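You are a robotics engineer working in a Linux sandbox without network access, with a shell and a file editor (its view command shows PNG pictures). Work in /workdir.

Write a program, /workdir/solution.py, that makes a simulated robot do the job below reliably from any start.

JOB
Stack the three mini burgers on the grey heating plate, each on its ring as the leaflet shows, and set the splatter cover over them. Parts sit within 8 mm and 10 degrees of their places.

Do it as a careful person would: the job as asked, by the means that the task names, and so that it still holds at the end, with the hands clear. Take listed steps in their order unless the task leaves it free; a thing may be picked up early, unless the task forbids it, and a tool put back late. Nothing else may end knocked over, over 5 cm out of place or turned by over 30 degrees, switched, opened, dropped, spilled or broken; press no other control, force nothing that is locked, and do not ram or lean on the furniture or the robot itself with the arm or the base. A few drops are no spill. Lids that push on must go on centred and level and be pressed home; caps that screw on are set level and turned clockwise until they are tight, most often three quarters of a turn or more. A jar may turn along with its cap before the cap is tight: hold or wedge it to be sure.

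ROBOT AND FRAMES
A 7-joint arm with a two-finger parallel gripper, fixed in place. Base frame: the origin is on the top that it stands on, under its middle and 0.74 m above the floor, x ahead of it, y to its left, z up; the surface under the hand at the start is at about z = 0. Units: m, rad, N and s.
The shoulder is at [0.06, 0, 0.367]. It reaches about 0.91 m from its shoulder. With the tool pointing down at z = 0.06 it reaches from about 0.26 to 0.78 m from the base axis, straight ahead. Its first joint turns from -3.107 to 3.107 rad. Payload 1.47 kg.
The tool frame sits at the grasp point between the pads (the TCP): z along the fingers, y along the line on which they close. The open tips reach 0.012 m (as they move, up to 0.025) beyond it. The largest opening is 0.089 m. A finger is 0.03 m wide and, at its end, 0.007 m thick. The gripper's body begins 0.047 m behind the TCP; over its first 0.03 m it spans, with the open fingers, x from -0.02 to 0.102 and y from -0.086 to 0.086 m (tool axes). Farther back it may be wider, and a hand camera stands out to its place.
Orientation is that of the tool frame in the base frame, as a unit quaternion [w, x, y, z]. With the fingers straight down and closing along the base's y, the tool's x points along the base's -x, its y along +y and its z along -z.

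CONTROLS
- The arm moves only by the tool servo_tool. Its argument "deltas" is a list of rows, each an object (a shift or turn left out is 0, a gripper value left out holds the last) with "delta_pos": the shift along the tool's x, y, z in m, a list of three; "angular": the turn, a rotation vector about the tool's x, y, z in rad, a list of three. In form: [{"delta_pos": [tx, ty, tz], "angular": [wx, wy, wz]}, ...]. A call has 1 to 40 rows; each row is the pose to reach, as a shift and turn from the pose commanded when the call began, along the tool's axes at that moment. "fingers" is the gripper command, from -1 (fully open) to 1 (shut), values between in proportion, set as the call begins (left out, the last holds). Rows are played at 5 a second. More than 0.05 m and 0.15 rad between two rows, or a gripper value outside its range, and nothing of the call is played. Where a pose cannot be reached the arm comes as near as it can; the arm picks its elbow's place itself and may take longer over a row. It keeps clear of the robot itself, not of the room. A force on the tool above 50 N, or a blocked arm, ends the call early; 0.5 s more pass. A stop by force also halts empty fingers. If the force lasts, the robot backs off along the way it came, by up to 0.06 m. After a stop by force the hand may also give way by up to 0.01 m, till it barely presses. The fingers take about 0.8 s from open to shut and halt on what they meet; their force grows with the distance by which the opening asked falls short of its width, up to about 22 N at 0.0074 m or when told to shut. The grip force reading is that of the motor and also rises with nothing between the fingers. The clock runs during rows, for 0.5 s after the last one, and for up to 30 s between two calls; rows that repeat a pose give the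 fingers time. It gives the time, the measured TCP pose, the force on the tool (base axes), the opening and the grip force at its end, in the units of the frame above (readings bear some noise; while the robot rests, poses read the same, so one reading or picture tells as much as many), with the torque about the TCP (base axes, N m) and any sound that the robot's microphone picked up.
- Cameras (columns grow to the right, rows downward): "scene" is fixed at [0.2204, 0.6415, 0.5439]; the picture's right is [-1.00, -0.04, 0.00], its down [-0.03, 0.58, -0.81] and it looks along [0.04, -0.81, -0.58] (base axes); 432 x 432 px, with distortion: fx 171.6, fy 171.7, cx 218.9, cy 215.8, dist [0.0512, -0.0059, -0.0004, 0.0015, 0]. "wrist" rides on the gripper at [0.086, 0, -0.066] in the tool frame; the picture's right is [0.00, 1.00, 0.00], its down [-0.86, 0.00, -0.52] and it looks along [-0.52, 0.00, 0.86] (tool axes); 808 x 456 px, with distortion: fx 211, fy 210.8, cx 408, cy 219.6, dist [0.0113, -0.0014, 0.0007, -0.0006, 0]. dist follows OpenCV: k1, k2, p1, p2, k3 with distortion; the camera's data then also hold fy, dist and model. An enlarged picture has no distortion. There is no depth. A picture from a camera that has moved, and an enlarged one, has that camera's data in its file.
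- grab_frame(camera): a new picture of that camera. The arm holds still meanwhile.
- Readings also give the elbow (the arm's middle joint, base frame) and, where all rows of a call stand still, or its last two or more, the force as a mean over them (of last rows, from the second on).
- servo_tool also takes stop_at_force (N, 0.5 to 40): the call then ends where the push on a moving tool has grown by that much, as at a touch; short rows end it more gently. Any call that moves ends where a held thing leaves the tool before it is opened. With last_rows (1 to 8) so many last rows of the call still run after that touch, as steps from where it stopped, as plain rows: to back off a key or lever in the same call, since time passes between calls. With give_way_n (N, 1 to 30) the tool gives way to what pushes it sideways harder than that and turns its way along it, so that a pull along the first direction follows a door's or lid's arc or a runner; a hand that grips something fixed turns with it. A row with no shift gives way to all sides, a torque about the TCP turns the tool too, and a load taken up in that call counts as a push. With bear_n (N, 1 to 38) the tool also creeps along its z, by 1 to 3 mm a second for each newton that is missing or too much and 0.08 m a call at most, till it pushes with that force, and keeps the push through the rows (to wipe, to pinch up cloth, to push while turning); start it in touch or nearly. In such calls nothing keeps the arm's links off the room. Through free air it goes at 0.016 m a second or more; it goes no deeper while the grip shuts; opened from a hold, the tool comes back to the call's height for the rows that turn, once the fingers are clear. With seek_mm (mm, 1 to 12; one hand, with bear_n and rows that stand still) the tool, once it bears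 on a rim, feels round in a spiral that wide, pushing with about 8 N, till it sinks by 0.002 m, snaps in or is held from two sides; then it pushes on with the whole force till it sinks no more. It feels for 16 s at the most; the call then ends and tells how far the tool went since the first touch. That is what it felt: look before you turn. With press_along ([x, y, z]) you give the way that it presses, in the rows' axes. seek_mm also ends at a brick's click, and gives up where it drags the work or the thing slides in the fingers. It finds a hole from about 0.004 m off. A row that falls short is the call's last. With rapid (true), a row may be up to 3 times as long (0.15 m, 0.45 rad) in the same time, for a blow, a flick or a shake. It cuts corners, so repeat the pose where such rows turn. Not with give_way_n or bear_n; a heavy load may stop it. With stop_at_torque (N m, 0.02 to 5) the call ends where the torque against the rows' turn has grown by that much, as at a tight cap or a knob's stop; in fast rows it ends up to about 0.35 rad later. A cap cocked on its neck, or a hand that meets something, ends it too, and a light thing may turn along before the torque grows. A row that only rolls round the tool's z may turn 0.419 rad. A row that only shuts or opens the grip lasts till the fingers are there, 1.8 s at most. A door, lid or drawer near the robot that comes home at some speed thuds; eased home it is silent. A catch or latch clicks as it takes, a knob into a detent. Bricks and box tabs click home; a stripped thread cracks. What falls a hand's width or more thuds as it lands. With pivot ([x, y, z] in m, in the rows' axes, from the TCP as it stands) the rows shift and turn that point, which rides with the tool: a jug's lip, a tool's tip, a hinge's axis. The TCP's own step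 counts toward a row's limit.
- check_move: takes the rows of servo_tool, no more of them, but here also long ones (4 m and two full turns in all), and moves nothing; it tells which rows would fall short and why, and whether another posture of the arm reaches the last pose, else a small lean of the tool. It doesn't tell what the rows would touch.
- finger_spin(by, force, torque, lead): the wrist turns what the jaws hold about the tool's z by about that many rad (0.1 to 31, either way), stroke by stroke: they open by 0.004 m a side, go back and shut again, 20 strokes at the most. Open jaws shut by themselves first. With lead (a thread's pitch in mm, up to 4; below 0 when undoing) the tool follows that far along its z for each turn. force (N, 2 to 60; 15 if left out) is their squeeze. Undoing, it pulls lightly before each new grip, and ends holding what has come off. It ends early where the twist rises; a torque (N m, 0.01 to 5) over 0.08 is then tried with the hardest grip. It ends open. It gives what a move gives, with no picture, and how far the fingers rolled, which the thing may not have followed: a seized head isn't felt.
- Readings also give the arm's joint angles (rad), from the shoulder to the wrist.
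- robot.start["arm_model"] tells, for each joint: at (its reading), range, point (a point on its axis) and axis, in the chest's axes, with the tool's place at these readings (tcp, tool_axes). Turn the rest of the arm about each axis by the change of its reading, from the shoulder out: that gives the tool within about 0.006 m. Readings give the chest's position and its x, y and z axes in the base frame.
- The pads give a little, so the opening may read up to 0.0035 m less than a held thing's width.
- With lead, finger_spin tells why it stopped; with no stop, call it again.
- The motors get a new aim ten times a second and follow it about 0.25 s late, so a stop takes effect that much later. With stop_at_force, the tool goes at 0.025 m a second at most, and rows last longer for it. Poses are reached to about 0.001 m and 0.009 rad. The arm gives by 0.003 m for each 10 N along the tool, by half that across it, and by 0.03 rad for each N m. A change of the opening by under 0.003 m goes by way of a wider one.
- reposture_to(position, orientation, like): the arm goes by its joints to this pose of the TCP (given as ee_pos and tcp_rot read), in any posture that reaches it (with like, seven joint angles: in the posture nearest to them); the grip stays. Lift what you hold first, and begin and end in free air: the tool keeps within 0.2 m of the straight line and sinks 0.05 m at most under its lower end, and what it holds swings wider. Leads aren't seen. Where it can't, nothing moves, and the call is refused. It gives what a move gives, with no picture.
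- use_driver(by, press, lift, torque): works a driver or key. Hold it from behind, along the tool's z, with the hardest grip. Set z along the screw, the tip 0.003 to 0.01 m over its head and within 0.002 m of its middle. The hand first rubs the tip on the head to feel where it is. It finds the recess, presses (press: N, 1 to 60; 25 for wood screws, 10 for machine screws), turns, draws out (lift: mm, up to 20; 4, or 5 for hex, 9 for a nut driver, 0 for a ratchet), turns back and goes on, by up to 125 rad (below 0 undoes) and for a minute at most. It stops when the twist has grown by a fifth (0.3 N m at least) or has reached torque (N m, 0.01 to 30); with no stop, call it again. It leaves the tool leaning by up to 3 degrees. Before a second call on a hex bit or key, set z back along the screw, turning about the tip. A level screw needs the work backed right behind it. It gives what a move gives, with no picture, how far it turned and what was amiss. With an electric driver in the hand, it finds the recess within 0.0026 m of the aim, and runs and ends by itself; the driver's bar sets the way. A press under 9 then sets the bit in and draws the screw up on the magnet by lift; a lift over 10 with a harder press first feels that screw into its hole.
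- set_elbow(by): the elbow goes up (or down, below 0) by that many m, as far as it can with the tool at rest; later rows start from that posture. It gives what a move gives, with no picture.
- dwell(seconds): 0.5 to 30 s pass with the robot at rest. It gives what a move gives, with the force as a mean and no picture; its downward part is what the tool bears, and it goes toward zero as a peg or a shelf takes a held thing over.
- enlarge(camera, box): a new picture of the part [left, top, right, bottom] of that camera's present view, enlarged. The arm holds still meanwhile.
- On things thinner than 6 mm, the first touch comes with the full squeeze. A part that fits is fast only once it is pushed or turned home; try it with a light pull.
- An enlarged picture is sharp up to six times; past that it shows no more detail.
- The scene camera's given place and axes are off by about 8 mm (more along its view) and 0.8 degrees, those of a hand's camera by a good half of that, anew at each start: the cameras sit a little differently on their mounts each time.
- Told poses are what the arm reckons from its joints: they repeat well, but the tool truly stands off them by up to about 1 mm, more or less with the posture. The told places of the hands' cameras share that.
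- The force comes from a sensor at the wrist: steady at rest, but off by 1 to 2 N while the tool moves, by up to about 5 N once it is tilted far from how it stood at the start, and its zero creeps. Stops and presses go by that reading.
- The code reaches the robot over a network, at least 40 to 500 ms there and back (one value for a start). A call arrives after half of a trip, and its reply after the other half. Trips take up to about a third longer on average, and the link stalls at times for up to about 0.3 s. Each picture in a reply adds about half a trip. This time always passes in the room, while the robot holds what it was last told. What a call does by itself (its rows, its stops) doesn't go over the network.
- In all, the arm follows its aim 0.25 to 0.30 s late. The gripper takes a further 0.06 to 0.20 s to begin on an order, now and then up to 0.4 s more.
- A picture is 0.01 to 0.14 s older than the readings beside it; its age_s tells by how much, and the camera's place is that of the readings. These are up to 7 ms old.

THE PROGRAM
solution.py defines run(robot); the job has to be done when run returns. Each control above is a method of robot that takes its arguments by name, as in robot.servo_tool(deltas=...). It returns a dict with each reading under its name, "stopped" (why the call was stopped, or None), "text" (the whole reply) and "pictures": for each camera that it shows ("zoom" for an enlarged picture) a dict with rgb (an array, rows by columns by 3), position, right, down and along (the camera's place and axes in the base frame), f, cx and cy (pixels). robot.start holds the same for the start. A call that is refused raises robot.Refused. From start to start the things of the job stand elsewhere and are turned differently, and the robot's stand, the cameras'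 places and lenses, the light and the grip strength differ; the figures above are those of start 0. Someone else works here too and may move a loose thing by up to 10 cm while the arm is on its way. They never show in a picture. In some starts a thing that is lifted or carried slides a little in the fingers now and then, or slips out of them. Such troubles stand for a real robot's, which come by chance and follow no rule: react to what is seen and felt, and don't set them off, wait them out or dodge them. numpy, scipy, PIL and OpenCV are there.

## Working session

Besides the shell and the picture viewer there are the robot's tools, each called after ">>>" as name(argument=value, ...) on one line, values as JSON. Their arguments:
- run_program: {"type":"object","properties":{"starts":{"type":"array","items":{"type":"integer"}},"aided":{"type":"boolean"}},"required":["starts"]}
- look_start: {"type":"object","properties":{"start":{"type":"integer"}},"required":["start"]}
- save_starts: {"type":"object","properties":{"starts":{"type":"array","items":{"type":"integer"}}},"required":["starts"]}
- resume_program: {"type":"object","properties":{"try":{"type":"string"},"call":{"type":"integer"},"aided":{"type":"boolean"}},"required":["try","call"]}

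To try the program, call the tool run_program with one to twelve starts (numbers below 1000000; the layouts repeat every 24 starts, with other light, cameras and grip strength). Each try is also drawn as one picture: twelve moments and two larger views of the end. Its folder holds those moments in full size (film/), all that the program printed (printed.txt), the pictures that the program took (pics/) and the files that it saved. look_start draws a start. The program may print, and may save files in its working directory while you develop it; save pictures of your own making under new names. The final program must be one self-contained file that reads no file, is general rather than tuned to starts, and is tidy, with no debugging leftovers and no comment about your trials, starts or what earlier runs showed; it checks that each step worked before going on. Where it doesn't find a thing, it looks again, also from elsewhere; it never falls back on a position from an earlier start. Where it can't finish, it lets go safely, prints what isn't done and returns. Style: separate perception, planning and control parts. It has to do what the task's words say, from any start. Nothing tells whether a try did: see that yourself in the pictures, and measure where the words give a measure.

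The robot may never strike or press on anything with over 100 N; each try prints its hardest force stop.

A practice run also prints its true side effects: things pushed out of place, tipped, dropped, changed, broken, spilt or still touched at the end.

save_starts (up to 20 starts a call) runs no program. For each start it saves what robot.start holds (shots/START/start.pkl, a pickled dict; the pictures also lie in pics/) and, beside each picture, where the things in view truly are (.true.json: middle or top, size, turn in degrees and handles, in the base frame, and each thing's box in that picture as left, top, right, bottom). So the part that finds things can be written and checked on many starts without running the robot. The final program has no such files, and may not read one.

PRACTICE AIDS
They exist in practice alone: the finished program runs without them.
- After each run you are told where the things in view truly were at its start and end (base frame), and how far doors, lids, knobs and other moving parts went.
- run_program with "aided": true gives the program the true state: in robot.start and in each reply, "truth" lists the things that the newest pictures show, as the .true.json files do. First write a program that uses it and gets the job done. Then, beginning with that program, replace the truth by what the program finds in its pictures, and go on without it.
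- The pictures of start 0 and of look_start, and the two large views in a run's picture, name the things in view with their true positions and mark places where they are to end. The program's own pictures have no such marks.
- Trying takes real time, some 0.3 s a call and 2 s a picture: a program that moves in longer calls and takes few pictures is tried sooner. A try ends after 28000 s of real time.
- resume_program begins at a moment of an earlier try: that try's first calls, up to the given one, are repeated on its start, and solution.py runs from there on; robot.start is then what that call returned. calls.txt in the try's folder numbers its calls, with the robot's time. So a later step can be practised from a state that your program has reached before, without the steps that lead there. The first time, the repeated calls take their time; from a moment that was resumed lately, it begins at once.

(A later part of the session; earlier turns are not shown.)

>>> run_program(starts=[397,398,399,400,401,402,403,404,405,406,407,410], aided=true)

```text
start 397: the program ran to its end; ended at 620 s after 358 calls; force stops 0; side effects: none; picture: runs/040_start397/film.png
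truly, at the start (base frame, m): heating plate middle [0.273, -0.05, 0.007], turned -90.0 degrees; mini bun base middle [0.387, 0.031, 0.008], turned 92.0 degrees; mini patty middle [0.119, -0.435, 0.006], turned 106.0 degrees; cheddar square middle [0.414, -0.458, 0.02], turned -90.0 degrees; tomato slice middle [0.327, -0.293, 0.015], turned -64.0 degrees; mini bun top middle [0.251, 0.215, 0.022], turned 48.0 degrees; mini bun base middle [0.157, 0.386, 0.018], turned 20.0 degrees; mini patty middle [0.129, -0.275, 0.006], turned 81.0 degrees; cheddar square middle [0.414, -0.37, 0.02], turned -90.0 degrees; mini patty middle [0.564, -0.266, 0.006], turned -4.0 degrees; mini bun top middle [0.5, 0.24, 0.012], turned -15.0 degrees; mini bun base middle [0.159, 0.195, 0.018], turned -77.0 degrees; chicken fillet middle [0.153, -0.18, 0.008], turned 29.0 degrees; onion ring middle [0.408, -0.167, 0.006], turned -81.0 degrees; cheddar square middle [0.414, -0.282, 0.02], turned -90.0 degrees; mini bun top middle [0.292, 0.421, 0.018], turned -121.0 degrees
truly, at the end (base frame, m): heating plate middle [0.273, -0.05, 0.007], turned -90.0 degrees; mini patty middle [0.272, -0.051, 0.044], turned 167.0 degrees; mini bun top middle [0.272, 0.036, 0.059], turned -56.0 degrees; mini bun base middle [0.272, -0.137, 0.014], turned -86.0 degrees; mini patty middle [0.272, -0.05, 0.028], turned 142.0 degrees; mini patty middle [0.273, 0.035, 0.028], turned 28.0 degrees; mini bun top middle [0.274, -0.05, 0.062], turned -149.0 degrees; mini bun base middle [0.274, -0.051, 0.014], turned -107.0 degrees; chicken fillet middle [0.273, -0.136, 0.029], turned 74.0 degrees; cheddar square middle [0.273, -0.051, 0.036], turned 0.0 degrees; mini bun top middle [0.273, -0.136,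 0.065], turned -163.0 degrees; splatter cover middle [0.272, -0.05, 0.057], turned -90.0 degrees; leaflet middle [0.67, 0.018, 0.133], turned -91.0 degrees; fillings board middle [0.328, -0.37, 0.009], turned -90.0 degrees
Done: the three burgers are stacked and covered.

start 398: the program ran to its end; ended at 577 s after 375 calls; force stops 0; side effects: none; picture: runs/040_start398/film.png
truly, at the start (base frame, m): heating plate middle [0.263, -0.053, 0.007], turned -92.0 degrees; mini bun base middle [0.268, -0.074, 0.014], turned -117.0 degrees; mini patty middle [0.457, -0.551, 0.006], turned 16.0 degrees; cheddar square middle [0.414, -0.458, 0.02], turned -90.0 degrees; tomato slice middle [0.126, -0.478, 0.005], turned -134.0 degrees; mini bun top middle [0.224, 0.319, 0.022], turned -147.0 degrees; mini bun base middle [0.384, 0.413, 0.008], turned -56.0 degrees; mini patty middle [0.289, -0.382, 0.016], turned 169.0 degrees; cheddar square middle [0.414, -0.37, 0.02], turned -90.0 degrees; mini patty middle [0.298, -0.232, 0.016], turned -63.0 degrees; mini bun top middle [0.171, 0.402, 0.022], turned -9.0 degrees; mini bun base middle [0.16, 0.185, 0.018], turned 103.0 degrees; chicken fillet middle [0.122, -0.256, 0.008], turned -11.0 degrees; onion ring middle [0.601, -0.343, 0.006], turned 10.0 degrees; cheddar square middle [0.414, -0.282, 0.02], turned -90.0 degrees; mini bun top middle [0.432, 0.32, 0.012], turned -16.0 degrees
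truly, at the end (base frame, m): heating plate middle [0.263, -0.053, 0.007], turned -92.0 degrees; mini bun base middle [0.264, -0.052, 0.014], turned -133.0 degrees; mini patty middle [0.264, -0.052, 0.044], turned -17.0 degrees; mini bun top middle [0.267, 0.034, 0.059], turned -179.0 degrees; mini bun base middle [0.261, -0.139, 0.014], turned -148.0 degrees; mini patty middle [0.267, 0.034, 0.028], turned -133.0 degrees; cheddar square middle [0.268, 0.034, 0.036], turned -2.0 degrees; mini patty middle [0.264, -0.052, 0.028], turned -34.0 degrees; mini bun top middle [0.26, -0.139, 0.065], turned -100.0 degrees; mini bun base middle [0.266, 0.033, 0.014], turned 146.0 degrees; chicken fillet middle [0.262, -0.139, 0.029], turned 32.0 degrees; cheddar square middle [0.266, -0.053, 0.036], turned -2.0 degrees; mini bun top middle [0.263, -0.052, 0.062], turned -2.0 degrees; splatter cover middle [0.263, -0.055, 0.057], turned -92.0 degrees; leaflet middle [0.642, 0.042, 0.133], turned -95.0 degrees; fillings board middle [0.328, -0.37, 0.009], turned -90.0 degrees
Done: the three burgers are stacked and covered.

start 399: the program ran to its end; ended at 642 s after 381 calls; force stops 0; side effects: none; picture: runs/040_start399/film.png
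truly, at the start (base frame, m): heating plate middle [0.282, 0.141, 0.007], turned -96.0 degrees; mini bun base middle [0.175, 0.562, 0.018], turned 151.0 degrees; mini patty middle [0.575, -0.187, 0.006], turned -135.0 degrees; cheddar square middle [0.414, -0.258, 0.02], turned -90.0 degrees; tomato slice middle [0.269, -0.157, 0.015], turned -19.0 degrees; mini bun top middle [0.469, 0.588, 0.012], turned 173.0 degrees; mini bun base middle [0.097, 0.416, 0.018], turned -41.0 degrees; mini patty middle [0.431, -0.4, 0.006], turned -112.0 degrees; cheddar square middle [0.414, -0.17, 0.02], turned -90.0 degrees; mini patty middle [0.233, -0.37, 0.006], turned 86.0 degrees; mini bun top middle [0.388, 0.552, 0.012], turned -173.0 degrees; mini bun base middle [0.192, 0.401, 0.018], turned 18.0 degrees; chicken fillet middle [0.328, -0.082, 0.018], turned -90.0 degrees; onion ring middle [0.084, -0.216, 0.006], turned 4.0 degrees; cheddar square middle [0.414, -0.082, 0.02], turned -90.0 degrees; mini bun top middle [0.452, 0.467, 0.012], turned 175.0 degrees
truly, at the end (base frame, m): heating plate middle [0.282, 0.141, 0.007], turned -96.0 degrees; mini bun base middle [0.274, 0.055, 0.014], turned 117.0 degrees; cheddar square middle [0.275, 0.056, 0.051], turned -6.0 degrees; tomato slice middle [0.269, -0.157, 0.015], turned -19.0 degrees; mini bun top middle [0.469, 0.588, 0.012], turned 173.0 degrees; mini patty middle [0.431, -0.4, 0.006], turned -112.0 degrees; cheddar square middle [0.291, 0.228, 0.036], turned 84.0 degrees; mini patty middle [0.29, 0.227, 0.028], turned -159.0 degrees; mini bun top middle [0.388, 0.552, 0.012], turned -173.0 degrees; mini bun base middle [0.291, 0.227, 0.014], turned -17.0 degrees; chicken fillet middle [0.273, 0.057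, 0.029], turned -52.0 degrees; onion ring middle [0.274, 0.055, 0.043], turned 118.0 degrees; mini bun top middle [0.452, 0.467, 0.012], turned 175.0 degrees; splatter cover middle [0.452, 0.178, 0.051], turned -103.0 degrees; fillings board middle [0.328, -0.17, 0.009], turned -90.0 degrees
Trouble: the tomato slice is not where it was.
Trouble: the tomato slice is not where it was.
Trouble: the tomato slice is not where it was.
Trouble: the tomato slice is not where it was.
Trouble: the tomato slice is not where it was.
Trouble: the tomato slice is not where it was.
Trouble: the tomato slice is not where it was.
Not done: burger 1 lacks tomato slice, bun top.
Not done: burger 2 lacks patty, bun top.
Not done: burger 3 lacks bun top.
Not done: the cover is not in its place.

start 400: the program ran to its end; ended at 696 s after 403 calls; force stops 0; side effects: none; picture: runs/040_start400/film.png
truly, at the start (base frame, m): heating plate middle [0.242, 0.061, 0.007], turned -93.0 degrees; mini bun base middle [0.269, 0.56, 0.008], turned -75.0 degrees; mini patty middle [0.533, -0.425, 0.006], turned 137.0 degrees; cheddar square middle [0.414, -0.358, 0.02], turned -90.0 degrees; tomato slice middle [0.288, -0.334, 0.015], turned 146.0 degrees; mini bun top middle [0.511, 0.294, 0.012], turned 106.0 degrees; mini bun base middle [0.226, 0.093, 0.014], turned 132.0 degrees; mini patty middle [0.237, -0.039, 0.012], turned 77.0 degrees; cheddar square middle [0.414, -0.27, 0.02], turned -90.0 degrees; mini patty middle [0.11, -0.405, 0.006], turned 13.0 degrees; mini bun top middle [0.221, 0.366, 0.022], turned -122.0 degrees; mini bun base middle [0.169, 0.496, 0.018], turned 121.0 degrees; chicken fillet middle [0.203, -0.258, 0.018], turned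 -112.0 degrees; onion ring middle [0.507, -0.257, 0.006], turned -50.0 degrees; cheddar square middle [0.414, -0.182, 0.02], turned -90.0 degrees; mini bun top middle [0.428, 0.442, 0.012], turned -107.0 degrees
truly, at the end (base frame, m): heating plate middle [0.242, 0.061, 0.007], turned -93.0 degrees; mini bun base middle [0.238, -0.025, 0.014], turned -152.0 degrees; mini patty middle [0.243, 0.061, 0.044], turned -107.0 degrees; cheddar square middle [0.237, -0.026, 0.051], turned -1.0 degrees; mini bun top middle [0.243, 0.06, 0.062], turned 72.0 degrees; mini bun base middle [0.243, 0.062, 0.014], turned 158.0 degrees; mini patty middle [0.242, 0.061, 0.028], turned -149.0 degrees; mini bun top middle [0.248, 0.147, 0.059], turned -139.0 degrees; chicken fillet middle [0.237, -0.026, 0.029], turned -146.0 degrees; onion ring middle [0.238, -0.026, 0.043], turned -23.0 degrees; cheddar square middle [0.244, 0.061, 0.036], turned -4.0 degrees; mini bun top middle [0.238, -0.026, 0.065], turned -154.0 degrees; splatter cover middle [0.242, 0.062, 0.057], turned -93.0 degrees; leaflet middle [0.665, 0.03, 0.133], turned -93.0 degrees
Done: the three burgers are stacked and covered.

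start 401: the program ran to its end; ended at 656 s after 358 calls; force stops 0; side effects: none; picture: runs/040_start401/film.png
truly, at the start (base frame, m): heating plate middle [0.294, -0.207, 0.007], turned -84.0 degrees; mini bun base middle [0.163, -0.018, 0.017], turned -100.0 degrees; mini patty middle [0.118, -0.501, 0.006], turned -105.0 degrees; cheddar square middle [0.414, -0.608, 0.02], turned -90.0 degrees; tomato slice middle [0.322, -0.437, 0.015], turned -91.0 degrees; mini bun top middle [0.422, 0.192, 0.012], turned 143.0 degrees; mini bun base middle [0.259, 0.014, 0.018], turned 73.0 degrees; mini patty middle [0.081, -0.25, 0.006], turned -179.0 degrees; cheddar square middle [0.414, -0.52, 0.02], turned -90.0 degrees; mini patty middle [0.165, -0.275, 0.006], turned 12.0 degrees; mini bun top middle [0.246, 0.093, 0.022], turned -99.0 degrees; mini bun base middle [0.297, 0.304, 0.008], turned -65.0 degrees; chicken fillet middle [0.217, -0.517, 0.018], turned 90.0 degrees; onion ring middle [0.142, -0.606, 0.006], turned 167.0 degrees; cheddar square middle [0.414, -0.432, 0.02], turned -90.0 degrees; mini bun top middle [0.474, 0.027, 0.012], turned 177.0 degrees
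truly, at the end (base frame, m): heating plate middle [0.294, -0.207, 0.007], turned -84.0 degrees; mini bun base middle [0.295, -0.208, 0.014], turned -166.0 degrees; mini patty middle [0.296, -0.208, 0.044], turned -53.0 degrees; cheddar square middle [0.303, -0.292, 0.051], turned -82.0 degrees; tomato slice middle [0.29, -0.121, 0.042], turned -42.0 degrees; mini bun top middle [0.303, -0.293, 0.065], turned 44.0 degrees; mini bun base middle [0.285, -0.121, 0.014], turned 63.0 degrees; mini patty middle [0.286, -0.121, 0.028], turned -128.0 degrees; cheddar square middle [0.288, -0.121, 0.036], turned 5.0 degrees; mini patty middle [0.295, -0.207, 0.028], turned 48.0 degrees; mini bun top middle [0.285, -0.121, 0.059], turned -138.0 degrees; mini bun base middle [0.304, -0.293, 0.014], turned -163.0 degrees; chicken fillet middle [0.303, -0.292, 0.029], turned 112.0 degrees; cheddar square middle [0.295, -0.208, 0.036], turned -83.0 degrees; mini bun top middle [0.295, -0.208, 0.062], turned 108.0 degrees; splatter cover middle [0.295, -0.207, 0.057], turned -84.0 degrees
Done: the three burgers are stacked and covered.

start 402: the program ran to its end; ended at 756 s after 442 calls; force stops 0; side effects: none; picture: runs/040_start402/film.png
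truly, at the start (base frame, m): heating plate middle [0.25, 0.136, 0.007], turned -97.0 degrees; mini bun base middle [0.41, 0.641, 0.008], turned 17.0 degrees; mini patty middle [0.326, -0.204, 0.016], turned -123.0 degrees; cheddar square middle [0.414, -0.258, 0.02], turned -90.0 degrees; tomato slice middle [0.225, 0.029, 0.011], turned 61.0 degrees; mini bun top middle [0.265, 0.384, 0.022], turned -10.0 degrees; mini bun base middle [0.284, 0.199, 0.016], turned 33.0 degrees; mini patty middle [0.135, -0.192, 0.006], turned -70.0 degrees; cheddar square middle [0.414, -0.17, 0.02], turned -90.0 degrees; mini patty middle [0.368, -0.371, 0.006], turned 90.0 degrees; mini bun top middle [0.439, 0.398, 0.012], turned -157.0 degrees; mini bun base middle [0.427, 0.538, 0.008], turned 8.0 degrees; chicken fillet middle [0.217, -0.183, 0.018], turned -171.0 degrees; onion ring middle [0.641, -0.132, 0.006], turned 23.0 degrees; cheddar square middle [0.414, -0.082, 0.02], turned -90.0 degrees; mini bun top middle [0.242, 0.489, 0.022], turned -78.0 degrees
truly, at the end (base frame, m): heating plate middle [0.25, 0.136, 0.007], turned -97.0 degrees; mini bun base middle [0.24, 0.05, 0.014], turned -35.0 degrees; mini patty middle [0.259, 0.221, 0.028], turned -25.0 degrees; cheddar square middle [0.241, 0.051, 0.051], turned -7.0 degrees; tomato slice middle [0.261, 0.223, 0.042], turned 66.0 degrees; mini bun top middle [0.259, 0.221, 0.059], turned -17.0 degrees; mini bun base middle [0.259, 0.221, 0.014], turned 102.0 degrees; mini patty middle [0.25, 0.137, 0.028], turned 47.0 degrees; cheddar square middle [0.259, 0.223, 0.036], turned 83.0 degrees; mini patty middle [0.249, 0.136, 0.044], turned -172.0 degrees; mini bun top middle [0.249, 0.137, 0.062], turned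 -164.0 degrees; mini bun base middle [0.249, 0.136, 0.014], turned 3.0 degrees; chicken fillet middle [0.24, 0.051, 0.029], turned -73.0 degrees; onion ring middle [0.24, 0.051, 0.043], turned 90.0 degrees; cheddar square middle [0.251, 0.136, 0.036], turned -8.0 degrees; mini bun top middle [0.239, 0.05, 0.065], turned -134.0 degrees
Trouble: the bun top is not in the hand.
Trouble: the bun top is not where it was.
Done: the three burgers are stacked and covered.

start 403: the program ran to its end; ended at 649 s after 430 calls; force stops 0; side effects: none; picture: runs/040_start403/film.png
truly, at the start (base frame, m): heating plate middle [0.293, -0.142, 0.007], turned -91.0 degrees; mini bun base middle [0.289, -0.093, 0.014], turned 3.0 degrees; mini patty middle [0.592, -0.55, 0.006], turned 66.0 degrees; cheddar square middle [0.414, -0.558, 0.02], turned -90.0 degrees; tomato slice middle [0.311, -0.241, 0.011], turned 97.0 degrees; mini bun top middle [0.282, 0.166, 0.022], turned -144.0 degrees; mini bun base middle [0.357, 0.218, 0.018], turned -88.0 degrees; mini patty middle [0.044, -0.375, 0.006], turned 159.0 degrees; cheddar square middle [0.414, -0.47, 0.02], turned -90.0 degrees; mini patty middle [0.276, -0.693, 0.006], turned -52.0 degrees; mini bun top middle [0.435, 0.068, 0.012], turned -49.0 degrees; mini bun base middle [0.269, 0.067, 0.018], turned 120.0 degrees; chicken fillet middle [0.242, -0.348, 0.018], turned 59.0 degrees; onion ring middle [0.29, -0.444, 0.016], turned 46.0 degrees; cheddar square middle [0.414, -0.382, 0.02], turned -90.0 degrees; mini bun top middle [0.285, 0.318, 0.022], turned -59.0 degrees
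truly, at the end (base frame, m): heating plate middle [0.293, -0.142, 0.007], turned -91.0 degrees; mini bun base middle [0.295, -0.056, 0.014], turned -28.0 degrees; mini patty middle [0.293, -0.056, 0.028], turned 65.0 degrees; cheddar square middle [0.291, -0.229, 0.051], turned -90.0 degrees; tomato slice middle [0.297, -0.057, 0.042], turned 69.0 degrees; mini bun top middle [0.293, -0.142, 0.062], turned 163.0 degrees; mini bun base middle [0.292, -0.229, 0.014], turned -166.0 degrees; mini patty middle [0.293, -0.142, 0.028], turned -141.0 degrees; cheddar square middle [0.296, -0.056, 0.036], turned -1.0 degrees; mini patty middle [0.293, -0.142, 0.044], turned -69.0 degrees; mini bun top middle [0.295, -0.055, 0.059], turned -148.0 degrees; mini bun base middle [0.293, -0.143, 0.014], turned 0.0 degrees; chicken fillet middle [0.292, -0.228, 0.029], turned 73.0 degrees; cheddar square middle [0.293, -0.142, 0.036], turned -1.0 degrees; mini bun top middle [0.292, -0.229, 0.065], turned -120.0 degrees; splatter cover middle [0.294, -0.143, 0.057], turned -91.0 degrees
Trouble: the bun top is not in the hand.
Trouble: the bun top is not in the hand.
Done: the three burgers are stacked and covered.

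start 404: the program ran to its end; ended at 640 s after 401 calls; force stops 0; side effects: none; picture: runs/040_start404/film.png
truly, at the start (base frame, m): heating plate middle [0.285, 0.257, 0.007], turned -91.0 degrees; mini bun base middle [0.294, 0.349, 0.014], turned 51.0 degrees; mini patty middle [0.203, -0.137, 0.016], turned 105.0 degrees; cheddar square middle [0.414, -0.158, 0.02], turned -90.0 degrees; tomato slice middle [0.293, -0.063, 0.015], turned 62.0 degrees; mini bun top middle [0.238, 0.603, 0.022], turned 53.0 degrees; mini bun base middle [0.223, 0.461, 0.018], turned -95.0 degrees; mini patty middle [0.123, -0.225, 0.006], turned -74.0 degrees; cheddar square middle [0.414, -0.07, 0.02], turned -90.0 degrees; mini patty middle [0.243, 0.05, 0.016], turned -22.0 degrees; mini bun top middle [0.46, 0.544, 0.012], turned 92.0 degrees; mini bun base middle [0.257, 0.782, 0.008], turned -148.0 degrees; chicken fillet middle [0.13, 0.272, 0.008], turned 153.0 degrees; onion ring middle [0.332, -0.186, 0.016], turned 39.0 degrees; cheddar square middle [0.414, 0.018, 0.02], turned -90.0 degrees; mini bun top middle [0.538, 0.649, 0.012], turned -164.0 degrees
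truly, at the end (base frame, m): heating plate middle [0.285, 0.257, 0.007], turned -91.0 degrees; mini patty middle [0.286, 0.344, 0.028], turned -135.0 degrees; cheddar square middle [0.284, 0.171, 0.051], turned 0.0 degrees; mini bun top middle [0.286, 0.343, 0.059], turned 37.0 degrees; mini bun base middle [0.284, 0.258, 0.014], turned -125.0 degrees; mini patty middle [0.284, 0.257, 0.044], turned 60.0 degrees; cheddar square middle [0.286, 0.343, 0.036], turned 88.0 degrees; mini patty middle [0.285, 0.257, 0.028], turned 23.0 degrees; mini bun top middle [0.284, 0.258, 0.062], turned 91.0 degrees; mini bun base middle [0.283, 0.171, 0.014], turned 119.0 degrees; chicken fillet middle [0.283, 0.172, 0.029], turned 152.0 degrees; onion ring middle [0.282, 0.171, 0.043], turned 113.0 degrees; cheddar square middle [0.284, 0.257, 0.036], turned -91.0 degrees; mini bun top middle [0.283, 0.17, 0.065], turned -135.0 degrees; splatter cover middle [0.284, 0.257, 0.057], turned -91.0 degrees; leaflet middle [0.661, 0.238, 0.133], turned -92.0 degrees
Trouble: the bun base is not in the hand.
Trouble: the bun base is not in the hand.
Done: the three burgers are stacked and covered.

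start 405: the program ran to its end; ended at 678 s after 435 calls; force stops 0; side effects: none; picture: runs/040_start405/film.png
truly, at the start (base frame, m): heating plate middle [0.273, -0.15, 0.007], turned -90.0 degrees; mini bun base middle [0.309, 0.366, 0.008], turned 173.0 degrees; mini patty middle [0.083, -0.401, 0.006], turned 50.0 degrees; cheddar square middle [0.414, -0.558, 0.02], turned -90.0 degrees; tomato slice middle [0.1, -0.209, 0.005], turned -35.0 degrees; mini bun top middle [0.251, -0.054, 0.02], turned -144.0 degrees; mini bun base middle [0.202, 0.225, 0.018], turned -55.0 degrees; mini patty middle [0.268, -0.437, 0.016], turned 5.0 degrees; cheddar square middle [0.414, -0.47, 0.02], turned -90.0 degrees; mini patty middle [0.511, -0.472, 0.006], turned 125.0 degrees; mini bun top middle [0.321, 0.122, 0.022], turned 6.0 degrees; mini bun base middle [0.481, 0.099, 0.008], turned -84.0 degrees; chicken fillet middle [0.262, -0.199, 0.014], turned 145.0 degrees; onion ring middle [0.276, -0.358, 0.016], turned 24.0 degrees; cheddar square middle [0.414, -0.382, 0.02], turned -90.0 degrees; mini bun top middle [0.467, 0.194, 0.012], turned 117.0 degrees
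truly, at the end (base frame, m): heating plate middle [0.273, -0.15, 0.007], turned -90.0 degrees; mini bun base middle [0.273, -0.236, 0.014], turned 68.0 degrees; mini patty middle [0.272, -0.063, 0.028], turned 127.0 degrees; cheddar square middle [0.272, -0.237, 0.051], turned 1.0 degrees; tomato slice middle [0.273, -0.064, 0.042], turned 41.0 degrees; mini bun top middle [0.273, -0.237, 0.065], turned -119.0 degrees; mini bun base middle [0.273, -0.15, 0.014], turned -145.0 degrees; mini patty middle [0.274, -0.151, 0.028], turned 34.0 degrees; cheddar square middle [0.273, -0.065, 0.036], turned 3.0 degrees; mini patty middle [0.27, -0.147, 0.044], turned 124.0 degrees; mini bun top middle [0.272, -0.065, 0.059], turned -116.0 degrees; mini bun base middle [0.274, -0.065, 0.014], turned -130.0 degrees; chicken fillet middle [0.273, -0.236, 0.029], turned 82.0 degrees; onion ring middle [0.273, -0.234, 0.043], turned 9.0 degrees; cheddar square middle [0.274, -0.151, 0.036], turned -3.0 degrees; mini bun top middle [0.272, -0.151, 0.062], turned 11.0 degrees
Trouble: the bun top is not in the hand.
Trouble: the plate or a burger is not where it was.
Done: the three burgers are stacked and covered.

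start 406: the program ran to its end; ended at 659 s after 379 calls; force stops 0; side effects: none; picture: runs/040_start406/film.png
truly, at the start (base frame, m): heating plate middle [0.288, 0.156, 0.007], turned -85.0 degrees; mini bun base middle [0.16, 0.065, 0.008], turned 107.0 degrees; mini patty middle [0.2, -0.037, 0.016], turned -118.0 degrees; cheddar square middle [0.414, -0.258, 0.02], turned -90.0 degrees; tomato slice middle [0.551, -0.105, 0.005], turned -95.0 degrees; mini bun top middle [0.3, 0.268, 0.02], turned -113.0 degrees; mini bun base middle [0.147, 0.648, 0.018], turned 91.0 degrees; mini patty middle [0.057, -0.263, 0.006], turned -101.0 degrees; cheddar square middle [0.414, -0.17, 0.02], turned -90.0 degrees; mini patty middle [0.139, -0.352, 0.006], turned -170.0 degrees; mini bun top middle [0.141, 0.43, 0.022], turned -132.0 degrees; mini bun base middle [0.414, 0.539, 0.008], turned 37.0 degrees; chicken fillet middle [0.236, -0.199, 0.018], turned -13.0 degrees; onion ring middle [0.331, -0.089, 0.016], turned 161.0 degrees; cheddar square middle [0.414, -0.082, 0.02], turned -90.0 degrees; mini bun top middle [0.288, 0.42, 0.018], turned 70.0 degrees
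truly, at the end (base frame, m): heating plate middle [0.288, 0.156, 0.007], turned -85.0 degrees; mini bun base middle [0.296, 0.071, 0.014], turned 172.0 degrees; mini patty middle [0.287, 0.155, 0.028], turned -67.0 degrees; cheddar square middle [0.296, 0.069, 0.051], turned 8.0 degrees; tomato slice middle [0.279, 0.242, 0.042], turned -14.0 degrees; mini bun top middle [0.279, 0.241, 0.059], turned 14.0 degrees; mini bun base middle [0.289, 0.156, 0.014], turned 51.0 degrees; mini patty middle [0.28, 0.241, 0.028], turned 24.0 degrees; cheddar square middle [0.28, 0.241, 0.036], turned 5.0 degrees; mini patty middle [0.287, 0.155, 0.044], turned -75.0 degrees; mini bun top middle [0.296, 0.069, 0.065], turned 140.0 degrees; mini bun base middle [0.279, 0.24, 0.014], turned 27.0 degrees; chicken fillet middle [0.295, 0.07, 0.029], turned 68.0 degrees; onion ring middle [0.296, 0.071, 0.043], turned -178.0 degrees; cheddar square middle [0.288, 0.155, 0.036], turned 5.0 degrees; mini bun top middle [0.288, 0.156, 0.062], turned 119.0 degrees
Done: the three burgers are stacked and covered.

start 407: the program ran to its end; ended at 618 s after 370 calls; force stops 0; side effects: none; picture: runs/040_start407/film.png
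truly, at the start (base frame, m): heating plate middle [0.238, 0.155, 0.007], turned -98.0 degrees; mini bun base middle [0.262, 0.187, 0.014], turned -160.0 degrees; mini patty middle [0.115, -0.32, 0.006], turned 99.0 degrees; cheddar square middle [0.414, -0.258, 0.02], turned -90.0 degrees; tomato slice middle [0.33, -0.228, 0.015], turned 149.0 degrees; mini bun top middle [0.295, 0.635, 0.018], turned 129.0 degrees; mini bun base middle [0.42, 0.46, 0.008], turned -65.0 degrees; mini patty middle [0.297, -0.362, 0.006], turned 129.0 degrees; cheddar square middle [0.414, -0.17, 0.02], turned -90.0 degrees; mini patty middle [0.208, -0.099, 0.016], turned -122.0 degrees; mini bun top middle [0.48, 0.365, 0.012], turned 147.0 degrees; mini bun base middle [0.16, 0.425, 0.018], turned 32.0 degrees; chicken fillet middle [0.314, -0.059, 0.018], turned 44.0 degrees; onion ring middle [0.493, -0.224, 0.006], turned -1.0 degrees; cheddar square middle [0.414, -0.082, 0.02], turned -90.0 degrees; mini bun top middle [0.15, 0.583, 0.022], turned -76.0 degrees
truly, at the end (base frame, m): heating plate middle [0.238, 0.155, 0.007], turned -98.0 degrees; mini bun base middle [0.238, 0.153, 0.014], turned -138.0 degrees; mini patty middle [0.249, 0.239, 0.028], turned -134.0 degrees; cheddar square middle [0.227, 0.07, 0.051], turned 82.0 degrees; mini bun top middle [0.226, 0.068, 0.065], turned 124.0 degrees; mini bun base middle [0.227, 0.07, 0.014], turned -72.0 degrees; mini patty middle [0.238, 0.154, 0.044], turned -133.0 degrees; cheddar square middle [0.25, 0.24, 0.036], turned 81.0 degrees; mini patty middle [0.238, 0.154, 0.028], turned -55.0 degrees; mini bun top middle [0.25, 0.24, 0.059], turned 140.0 degrees; mini bun base middle [0.251, 0.239, 0.014],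 turned -5.0 degrees; chicken fillet middle [0.228, 0.07, 0.029], turned 97.0 degrees; onion ring middle [0.226, 0.069, 0.043], turned 51.0 degrees; cheddar square middle [0.239, 0.154, 0.036], turned -8.0 degrees; mini bun top middle [0.239, 0.154, 0.062], turned -83.0 degrees; splatter cover middle [0.238, 0.157, 0.057], turned 82.0 degrees
Done: the three burgers are stacked and covered.

start 410: the program ran to its end; ended at 697 s after 411 calls; force stops 0; side effects: none; picture: runs/040_start410/film.png
truly, at the start (base frame, m): heating plate middle [0.236, -0.125, 0.007], turned -90.0 degrees; mini bun base middle [0.295, 0.051, 0.018], turned 162.0 degrees; mini patty middle [0.29, -0.584, 0.016], turned 87.0 degrees; cheddar square middle [0.452, -0.551, 0.02], turned -86.0 degrees; tomato slice middle [0.088, -0.269, 0.005], turned -18.0 degrees; mini bun top middle [0.22, 0.217, 0.022], turned 162.0 degrees; mini bun base middle [0.425, 0.056, 0.008], turned 67.0 degrees; mini patty middle [0.302, -0.418, 0.016], turned -79.0 degrees; cheddar square middle [0.445, -0.463, 0.02], turned -86.0 degrees; mini patty middle [0.235, -0.131, 0.012], turned 122.0 degrees; mini bun top middle [0.434, 0.155, 0.012], turned -151.0 degrees; mini bun base middle [0.489, 0.308, 0.008], turned -157.0 degrees; chicken fillet middle [0.258, -0.235, 0.014], turned 90.0 degrees; onion ring middle [0.064, -0.483, 0.006], turned -86.0 degrees; cheddar square middle [0.439, -0.375, 0.02], turned -86.0 degrees; mini bun top middle [0.213, 0.348, 0.018], turned 76.0 degrees
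truly, at the end (base frame, m): heating plate middle [0.236, -0.125, 0.007], turned -90.0 degrees; mini bun base middle [0.236, -0.04, 0.014], turned 116.0 degrees; mini patty middle [0.236, -0.125, 0.044], turned 132.0 degrees; cheddar square middle [0.237, -0.214, 0.051], turned -90.0 degrees; mini bun top middle [0.236, -0.039, 0.059], turned 29.0 degrees; mini bun base middle [0.237, -0.126, 0.014], turned -22.0 degrees; mini patty middle [0.235, -0.04, 0.028], turned -34.0 degrees; cheddar square middle [0.235, -0.04, 0.036], turned -89.0 degrees; mini patty middle [0.236, -0.126, 0.028], turned 107.0 degrees; mini bun top middle [0.237, -0.125, 0.062], turned -166.0 degrees; mini bun base middle [0.237, -0.211, 0.014], turned 127.0 degrees; chicken fillet middle [0.237, -0.212, 0.029], turned 30.0 degrees; cheddar square middle [0.236, -0.125, 0.036], turned 3.0 degrees; mini bun top middle [0.236, -0.21, 0.065], turned -57.0 degrees; splatter cover middle [0.236, -0.126, 0.057], turned -90.0 degrees; leaflet middle [0.647, -0.103, 0.133], turned -87.0 degrees
Trouble: the tomato slice is not in the hand.
Done: the three burgers are stacked and covered.
```

```bash
cd /workdir; grep -n "tomato" runs/040_start399/dev.txt | cut -c1-190 | head -24; sed -n '/^def refit/,/^def has_moved/p' src/f_scene.py | head -120
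```

```text
112: 371.1 MOVE tomato slice [ 0.269 -0.157  0.01 ] -> [0.2899 0.2274 0.038 ]
113: 375.2 #235 find tomato slice 1 True at [ 0.2693 -0.1581  0.0144] tilt 0 ERR [ 0.3 -1.1 -0.6] true tilt 0 sup 0.72 sight 1.00
114: 378.9 #238 find tomato slice 1 False at [ 0.2693 -0.1581  0.0144] tilt 0 ERR [ 0.3 -1.1 -0.6] true tilt 0 sups [0.84, 0.38]
115: 381.0 #240 find tomato slice 1 True at [ 0.2682 -0.1554  0.0143] tilt 0 ERR [-0.8  1.6 -0.7] true tilt 0 sup 0.61 sight 1.00
116: 384.1 #243 find tomato slice 1 False at [ 0.2682 -0.1554  0.0143] tilt 0 ERR [-0.8  1.6 -0.7] true tilt 0 sups [0.86, 0.31]
117: 386.3 #245 find tomato slice 1 True at [ 0.2647 -0.1549  0.0144] tilt 0 ERR [-4.3  2.1 -0.6] true tilt 0 sup 0.53 sight 1.00
118: 389.4 #248 find tomato slice 1 False at [ 0.2647 -0.1549  0.0144] tilt 0 ERR [-4.3  2.1 -0.6] true tilt 0 sups [0.89, 0.38]
120: 389.4 PRINT Trouble: the tomato slice is not where it was.
122: 418.4 MOVE tomato slice [ 0.269 -0.158  0.013] -> [0.2898 0.2273 0.038 ]
123: 431.4 #270 find tomato slice 1 False at [ 0.2695 -0.158   0.0172] tilt 6 ERR [ 0.5 -1.   2.2] true tilt 0 sups [1.0, 0.44]
125: 431.4 PRINT Trouble: the tomato slice is not where it was.
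127: 459.4 MOVE tomato slice [ 0.269 -0.158  0.013] -> [0.2897 0.2274 0.038 ]
128: 472.0 #292 find tomato slice 1 False at [ 0.2696 -0.1579  0.0171] tilt 6 ERR [ 0.6 -0.9  2.1] true tilt 0 sups [1.0, 0.41]
130: 472.0 PRINT Trouble: the tomato slice is not where it was.
132: 501.6 MOVE tomato slice [ 0.269 -0.158  0.013] -> [0.2898 0.2274 0.038 ]
133: 515.1 #314 find tomato slice 1 False at [ 0.2697 -0.1581  0.0176] tilt 6 ERR [ 0.7 -1.1  2.6] true tilt 0 sups [1.0, 0.42]
135: 515.1 PRINT Trouble: the tomato slice is not where it was.
137: 542.6 MOVE tomato slice [ 0.268 -0.157  0.012] -> [0.2897 0.2274 0.038 ]
138: 556.1 #336 find tomato slice 1 False at [ 0.269  -0.1573  0.0163] tilt 9 ERR [-0.  -0.3  1.3] true tilt 0 sups [0.95, 0.36]
140: 556.1 PRINT Trouble: the tomato slice is not where it was.
142: 585.3 MOVE tomato slice [ 0.269 -0.158  0.013] -> [0.2897 0.2274 0.038 ]
143: 598.2 #358 find tomato slice 1 False at [ 0.2694 -0.1579  0.0174] tilt 6 ERR [ 0.4 -0.9  2.4] true tilt 0 sups [0.81, 0.36]
145: 598.2 PRINT Trouble: the tomato slice is not where it was.
147: 626.9 MOVE tomato slice [ 0.269 -0.158  0.013] -> [0.2897 0.2274 0.038 ]
def refit(scene, part, views, but=None, least=FOUND):
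    """Corrects a part's pose by up to about a centimetre. Tells whether the part is there."""
    def fit(kind, guess, spread, reach):
        return fit_outline(views, kind, guess, spread, reach, scene.screens())

    def fits_at_rest(kind):
        if kind is not UPTURNED_TOP:
            return [fit(kind, pose, LEANING if tilt_of(pose) > 0.01 else FLAT, 0.005)
                    for pose in rest_poses(scene, kind, rough, but or part)]
        middle = transform(rough, [(0, 0, kind.pivot)])
        level = level_pose(*middle[0, :2], scene.ground(middle, but or part)[0])
        lowest = scene.ground(middle, but or part, firm=True)[0] - 0.005
        fits = [fit(kind, guess, ROCKING, 0.012) for guess in (level, rough)]
        return [each for each in fits if transform(each.pose, kind.outline)[:, 2].min() > lowest]

    turns = np.radians((0, 30, 60) if part.kind.square else (0,))
    rough = min((fit(part.kind, turned(part.pose, turn), ROUGH, 0.012) for turn in turns),
                key=lambda each: each.cost).pose
    kinds = [part.kind]
    if part.kind.colour == TOP.colour:
        kinds = [UPTURNED_TOP, UPTURNED_BASE] if shows_underside(views, rough) else [TOP]
    kind, best = min(((kind, each) for kind in kinds for each in fits_at_rest(kind)),
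                     key=lambda pair: pair[1].cost)
    if len(views) > 1 and best.support < 0.7:
        free = fit(kind, rough, ANYWHERE, 0.008)
        if free.support > max(0.7, best.support + 0.2):
            best = free
    if best.support < least or best.sight < 0.2:
        return False
    part.kind, part.pose = kind, best.pose
    return True


def fit_turned(views, kind, guess, spread, screens=()):
    """The best fit of a thing that may be turned some degrees from a guess."""
    return min((fit_outline(views, kind, turned(guess, turn), spread, 0.008, screens)
                for turn in ((0,) if kind.round else (0, -0.07, 0.07))), key=lambda fit: fit.cost)


def locate_held(view, kind, in_hand):
    """The pose of a held thing in the tool frame, corrected if the view shows it well."""
    # The spreads are meant along the tool's axes, so a part's frame is turned to match them.
    if kind is not COVER:
        turn = yaw_of(inverse(in_hand))
        in_hand = turned(in_hand, turn - wrap(turn, np.pi / 2) * kind.square)
    fit = fit_turned([view], kind, view.tool @ in_hand, HANGING if kind is COVER else IN_HAND)
    return inverse(view.tool) @ fit.pose if fit.support > FOUND else in_hand


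def locate_cover(scene, views, guess):
    """The standing cover's pose, or None. Its knob tells its place, its outline its turn."""
    knob = fit_outline(views, KNOB, guess @ TO_KNOB, FLAT, 0.008, scene.screens())
    if knob.support < FOUND:
        return None
    fit = fit_turned(views, COVER, knob.pose @ inverse(TO_KNOB), AT_KNOB, scene.screens())
    return fit.pose if fit.support > 0.3 else None
```

```bash
cd /workdir && cat src/d_fit.py
```

```text
# =============================================================================
# Perception: fitting outlines
# =============================================================================

STRIDE = 0.5        # pixels between the samples on a search line
FINGER_SHADOW = 0.007
TONE_STEPS = (0.04, 0.06, 0.15)


@dataclass
class Edges:
    """Points on a model, and where a view shows them along their search lines."""
    view: View
    points: np.ndarray
    pixels: np.ndarray
    normals: np.ndarray
    noise: np.ndarray
    sought: int

    def errors(self, pose):
        seen = self.view.project(transform(pose, self.points))[0]
        return ((seen - self.pixels) * self.normals).sum(1) / self.noise


@dataclass
class Fit:
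    pose: np.ndarray
    support: float      # the share of the outline in sight that lies on a fitting edge
    sight: float        # the share of the outline that is in sight
    cost: float


def silhouette(view, kind, pose, count):
    """Evenly spread points on the outline that a view has of a thing, and their outward normals."""
    pixels, depth = view.project(transform(pose, kind.outline))
    ahead = np.flatnonzero(depth > 0.02)
    if len(ahead) < 4:
        return np.empty((0, 3)), np.empty((0, 2))
    loop = ahead[cv2.convexHull(pixels[ahead].astype(np.float32), returnPoints=False).ravel()]
    corners = kind.outline[np.r_[loop, loop[0]]]
    sides = np.diff(pixels[np.r_[loop, loop[0]]], axis=0)
    ends = np.r_[0, np.cumsum(np.linalg.norm(np.diff(corners, axis=0), axis=1))]
    along = (np.arange(count) + 0.5) / count * ends[-1]
    points = np.stack([np.interp(along, ends, axis) for axis in corners.T], -1)
    sides = sides[np.searchsorted(ends, along) - 1]
    return points, sides[:, ::-1] * (1, -1) / np.linalg.norm(sides, axis=1)[:, None]


def line_colours(view, pixels, normals, offsets):
    """The colours along the search lines, each the mean of three lines side by side."""
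    lines = pixels[:, None] + offsets[:, None] * normals[:, None]
    across = (normals[:, ::-1] * (1, -1))[:, None]
    return sum(view.colours_at(lines + step * across) for step in (-1, 0, 1)) / 3


def common_shift(scores, offsets, normals, reach):
    """How far each line's edge lies out under the one shift of the picture that scores best."""
    steps = np.linspace(-reach, reach, 21)
    shifts = lattice(steps, steps, [0])[:, :2]
    outs = shifts[np.linalg.norm(shifts, axis=1) <= reach] @ normals.T
    columns = np.rint((outs - offsets[0]) / STRIDE).astype(int)
    return outs[scores[np.arange(len(normals)), columns].sum(1).argmax()]


def in_sight(view, kind, points, screens):
    """Which points on a thing's outline a view shows well."""
    if not len(points):
        return np.zeros(0, bool)
    x, y, z = np.abs(transform(inverse(view.tool), points)).T
    gripped = max(y.max(), z.max()) < kind.width / 2 + 0.02 and view.opening < kind.width + 0.004
    clear = view.shows(view.project(points)[0][None], not gripped, screens)[0]
    if gripped:     # The fingers darken what lies next to them.
        clear &= (y < view.opening / 2 - FINGER_SHADOW) | (x > 0.023)
    return clear


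def find_edges(view, kind, pose, reach, count, screens):
    """Searches across a thing's expected outline for where its colours end."""
    points, normals = silhouette(view, kind, pose, count)
    clear = in_sight(view, kind, transform(pose, points), screens)
    points, normals = points[clear], normals[clear]
    pixels, depth = view.project(transform(pose, points))
    if len(points) < 6:
        return Edges(view, points[:0], pixels[:0], normals[:0], depth[:0], 0)
    scale = view.focus[0] / np.median(depth)
    reach, band = max(2.0, reach * scale), int(max(2.5, 0.003 * scale) / STRIDE)
    half = int(reach / STRIDE) + band + 3
    offsets = np.arange(-half, half + 1) * STRIDE
    colours = line_colours(view, pixels, normals, offsets)
    tones = view.tones_of(colours)
    shares, aside = cv2.blur(colour_shares(tones), (band, 1)), band // 2 + 2
    inside, outside = (np.roll(share_of(shares, kind.colour), way, 1) for way in (aside, -aside))
    possible = inside + 0.75 * np.roll(share_of(shares, *kind.akin), aside, 1)
    contrast = np.linalg.norm((np.roll(tones, 2, 1) - np.roll(tones, -2, 1)) / TONE_STEPS, axis=2)
    scores = np.clip(inside - outside + possible * contrast / (contrast + 2), 0, None)
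    scores[:, np.abs(offsets) > reach] = 0
    expected = common_shift(scores, offsets, normals, reach)
    best = (scores / (1 + ((offsets - expected[:, None]) / (0.6 * reach)) ** 2)).argmax(1)
    found = offsets[best]
    change = np.linalg.norm(np.gradient(colours, axis=1), axis=2)
    for _ in range(3):
        weights = (change * np.exp(-((offsets - found[:, None]) / 2.0) ** 2)) ** 2 + 1e-9
        found = weights @ offsets / weights.sum(1)
    good = scores[np.arange(len(best)), best] > 0.4
    noise = 0.3 + 0.0003 * view.focus[0] / depth
    return Edges(view, points[good], (pixels + found[:, None] * normals)[good], normals[good],
                 noise[good], len(points))


def soften(errors):
    """Residuals that give far outliers little say, and a row of like edges less than its count."""
    return 0.5 * np.arcsinh(errors)


def fit_outline(views, kind, guess, spread, reach=0.008, screens=()):
    """The pose near a guess at which a thing's outline fits the views best.

    spread tells how far the guess may be off, along its own axes and about its pivot.
    """
    count = 64 if kind.extent < 0.05 else 160
    spread, step = np.array(spread) * (1, 1, 1, 1, 1, not kind.round), np.zeros(6)
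    pivot = make_pose((0, 0, kind.pivot))

    def pose_at(step):
        return guess @ pivot @ make_pose(*np.split(step * spread, 2)) @ inverse(pivot)

    def errors(step):
        pose = pose_at(step)
        return np.concatenate([each.errors(pose) for each in edges])

    for narrowing in (1, 0.6, 0.3):
        pose, narrowed = pose_at(step), max(0.002, reach * narrowing)
        edges = [find_edges(view, kind, pose, narrowed, count, screens) for view in views]
        step = least_squares(lambda step: np.r_[soften(errors(step)), step], step,
                             method="lm", xtol=1e-3, ftol=1e-3).x
    left = errors(step)
    sought = max(1, sum(each.sought for each in edges))
    misfit = np.minimum(left ** 2, 6).sum() + 6 * (sought - len(left))
    return Fit(pose_at(step), float((np.abs(left) < 2).sum() / sought), sought / count / len(views),
               float(misfit / sought * 20 + step @ step))


def find_rings(view, plate, reach):
    """Searches across the plate's rings for their pale lines."""
    unit = np.tile(circle(1.0), (len(RING_PLACES), 1))
    points = unit * RING_RADIUS + np.repeat(RING_PLACES, len(unit) // 3)[:, None] * (1, 0, 0)
    points[:, 2] = PLATE_FLOOR
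    pixels = view.project(transform(plate, points))[0]
    outward = view.project(transform(plate, points + reach * unit))[0] - pixels
    tangents = view.project(transform(plate, points + 1e-4 * np.cross(unit, (0, 0, 1))))[0] - pixels
    normals = tangents[:, ::-1] * (1, -1) / (np.linalg.norm(tangents, axis=1)[:, None] + 1e-9)
    offsets = np.linspace(-1, 1, 41)
    colours = view.colours_at(pixels[:, None] + offsets[:, None] * outward[:, None])
    light = colours.mean(2)
    ground, peak = np.maximum(light[:, 0], light[:, -1]), light.max(1)
    weights = np.clip(light - (ground + peak)[:, None] / 2, 1e-9, None)
    found = pixels + (weights @ offsets / weights.sum(1))[:, None] * outward
    on_plate = share_of(view.shares_of(colours[:, [0, -1]]), PLATE.colour).min(1) > 0.3
    clear = view.shows(pixels[None])[0]
    good = clear & on_plate & (peak > 1.25 * ground)
    return Edges(view, points[good], found[good], normals[good], np.full(good.sum(), 0.25),
                 int(clear.sum()))


def fit_plate(views, guess, calibrate):
    """The plate's pose from its rings and outline; with calibrate, also the camera's true mount."""
    camera = views[0].camera
    spread = np.array([0.02, 0.02, 0.1] + ([0.005] * 3 + [0.008] * 3 if calibrate else []))
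    step = np.zeros(len(spread))

    def apply(step):
        x, y, yaw, *mount = step * spread
        if calibrate:
            camera.mount = make_pose(mount[:3], mount[3:])
        return guess @ level_pose(x, y, 0, yaw)

    def residuals(step):
        pose = apply(step)
        return np.concatenate([soften(each.errors(pose)) for each in rings]
                              + [0.4 * soften(each.errors(pose)) for each in outlines] + [step])

    for reach in (0.02, 0.012, 0.008, 0.005, 0.004, 0.003):
        pose = apply(step)
        rings = [find_rings(view, pose, reach) for view in views if reach < 0.01]
        outlines = [find_edges(view, PLATE, pose, reach, 160, ()) for view in views]
        step = least_squares(residuals, step, method="lm", xtol=1e-4, ftol=1e-4).x
    pose = apply(step)
    left = np.concatenate([each.errors(pose) for each in outlines])
    sought = max(1, sum(each.sought for each in outlines))
    return Fit(pose, float((np.abs(left) < 3).sum() / sought), sought / 160 / len(views), 0.0)


def read_dots(views, plate):
    """The plate's pose with x running from the ring with one dot to the ring with three."""
    def lightness(end, side):
        dots = lattice(end * RING_PLACES[-1] + np.array([-DOT_PITCH, DOT_PITCH]),
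                       [side * DOT_SIDE], [PLATE.height])
        values = []
        for view in views:
            pixels = view.project(transform(plate, dots))[0][None]
            tones = view.tones_of(view.colours_at(pixels))[view.shows(pixels)]
            values += list(share_of(colour_shares(tones), "white") * (tones[:, 2] > -0.4))
        return np.mean(values) if values else 0.0

    ahead, behind = (max(lightness(end, side) for side in (-1, 1)) for end in (1, -1))
    if abs(ahead - behind) < 0.25:
        raise Trouble("the plate's dots cannot be read")
    return plate if ahead > behind else turned(plate, np.pi)
```

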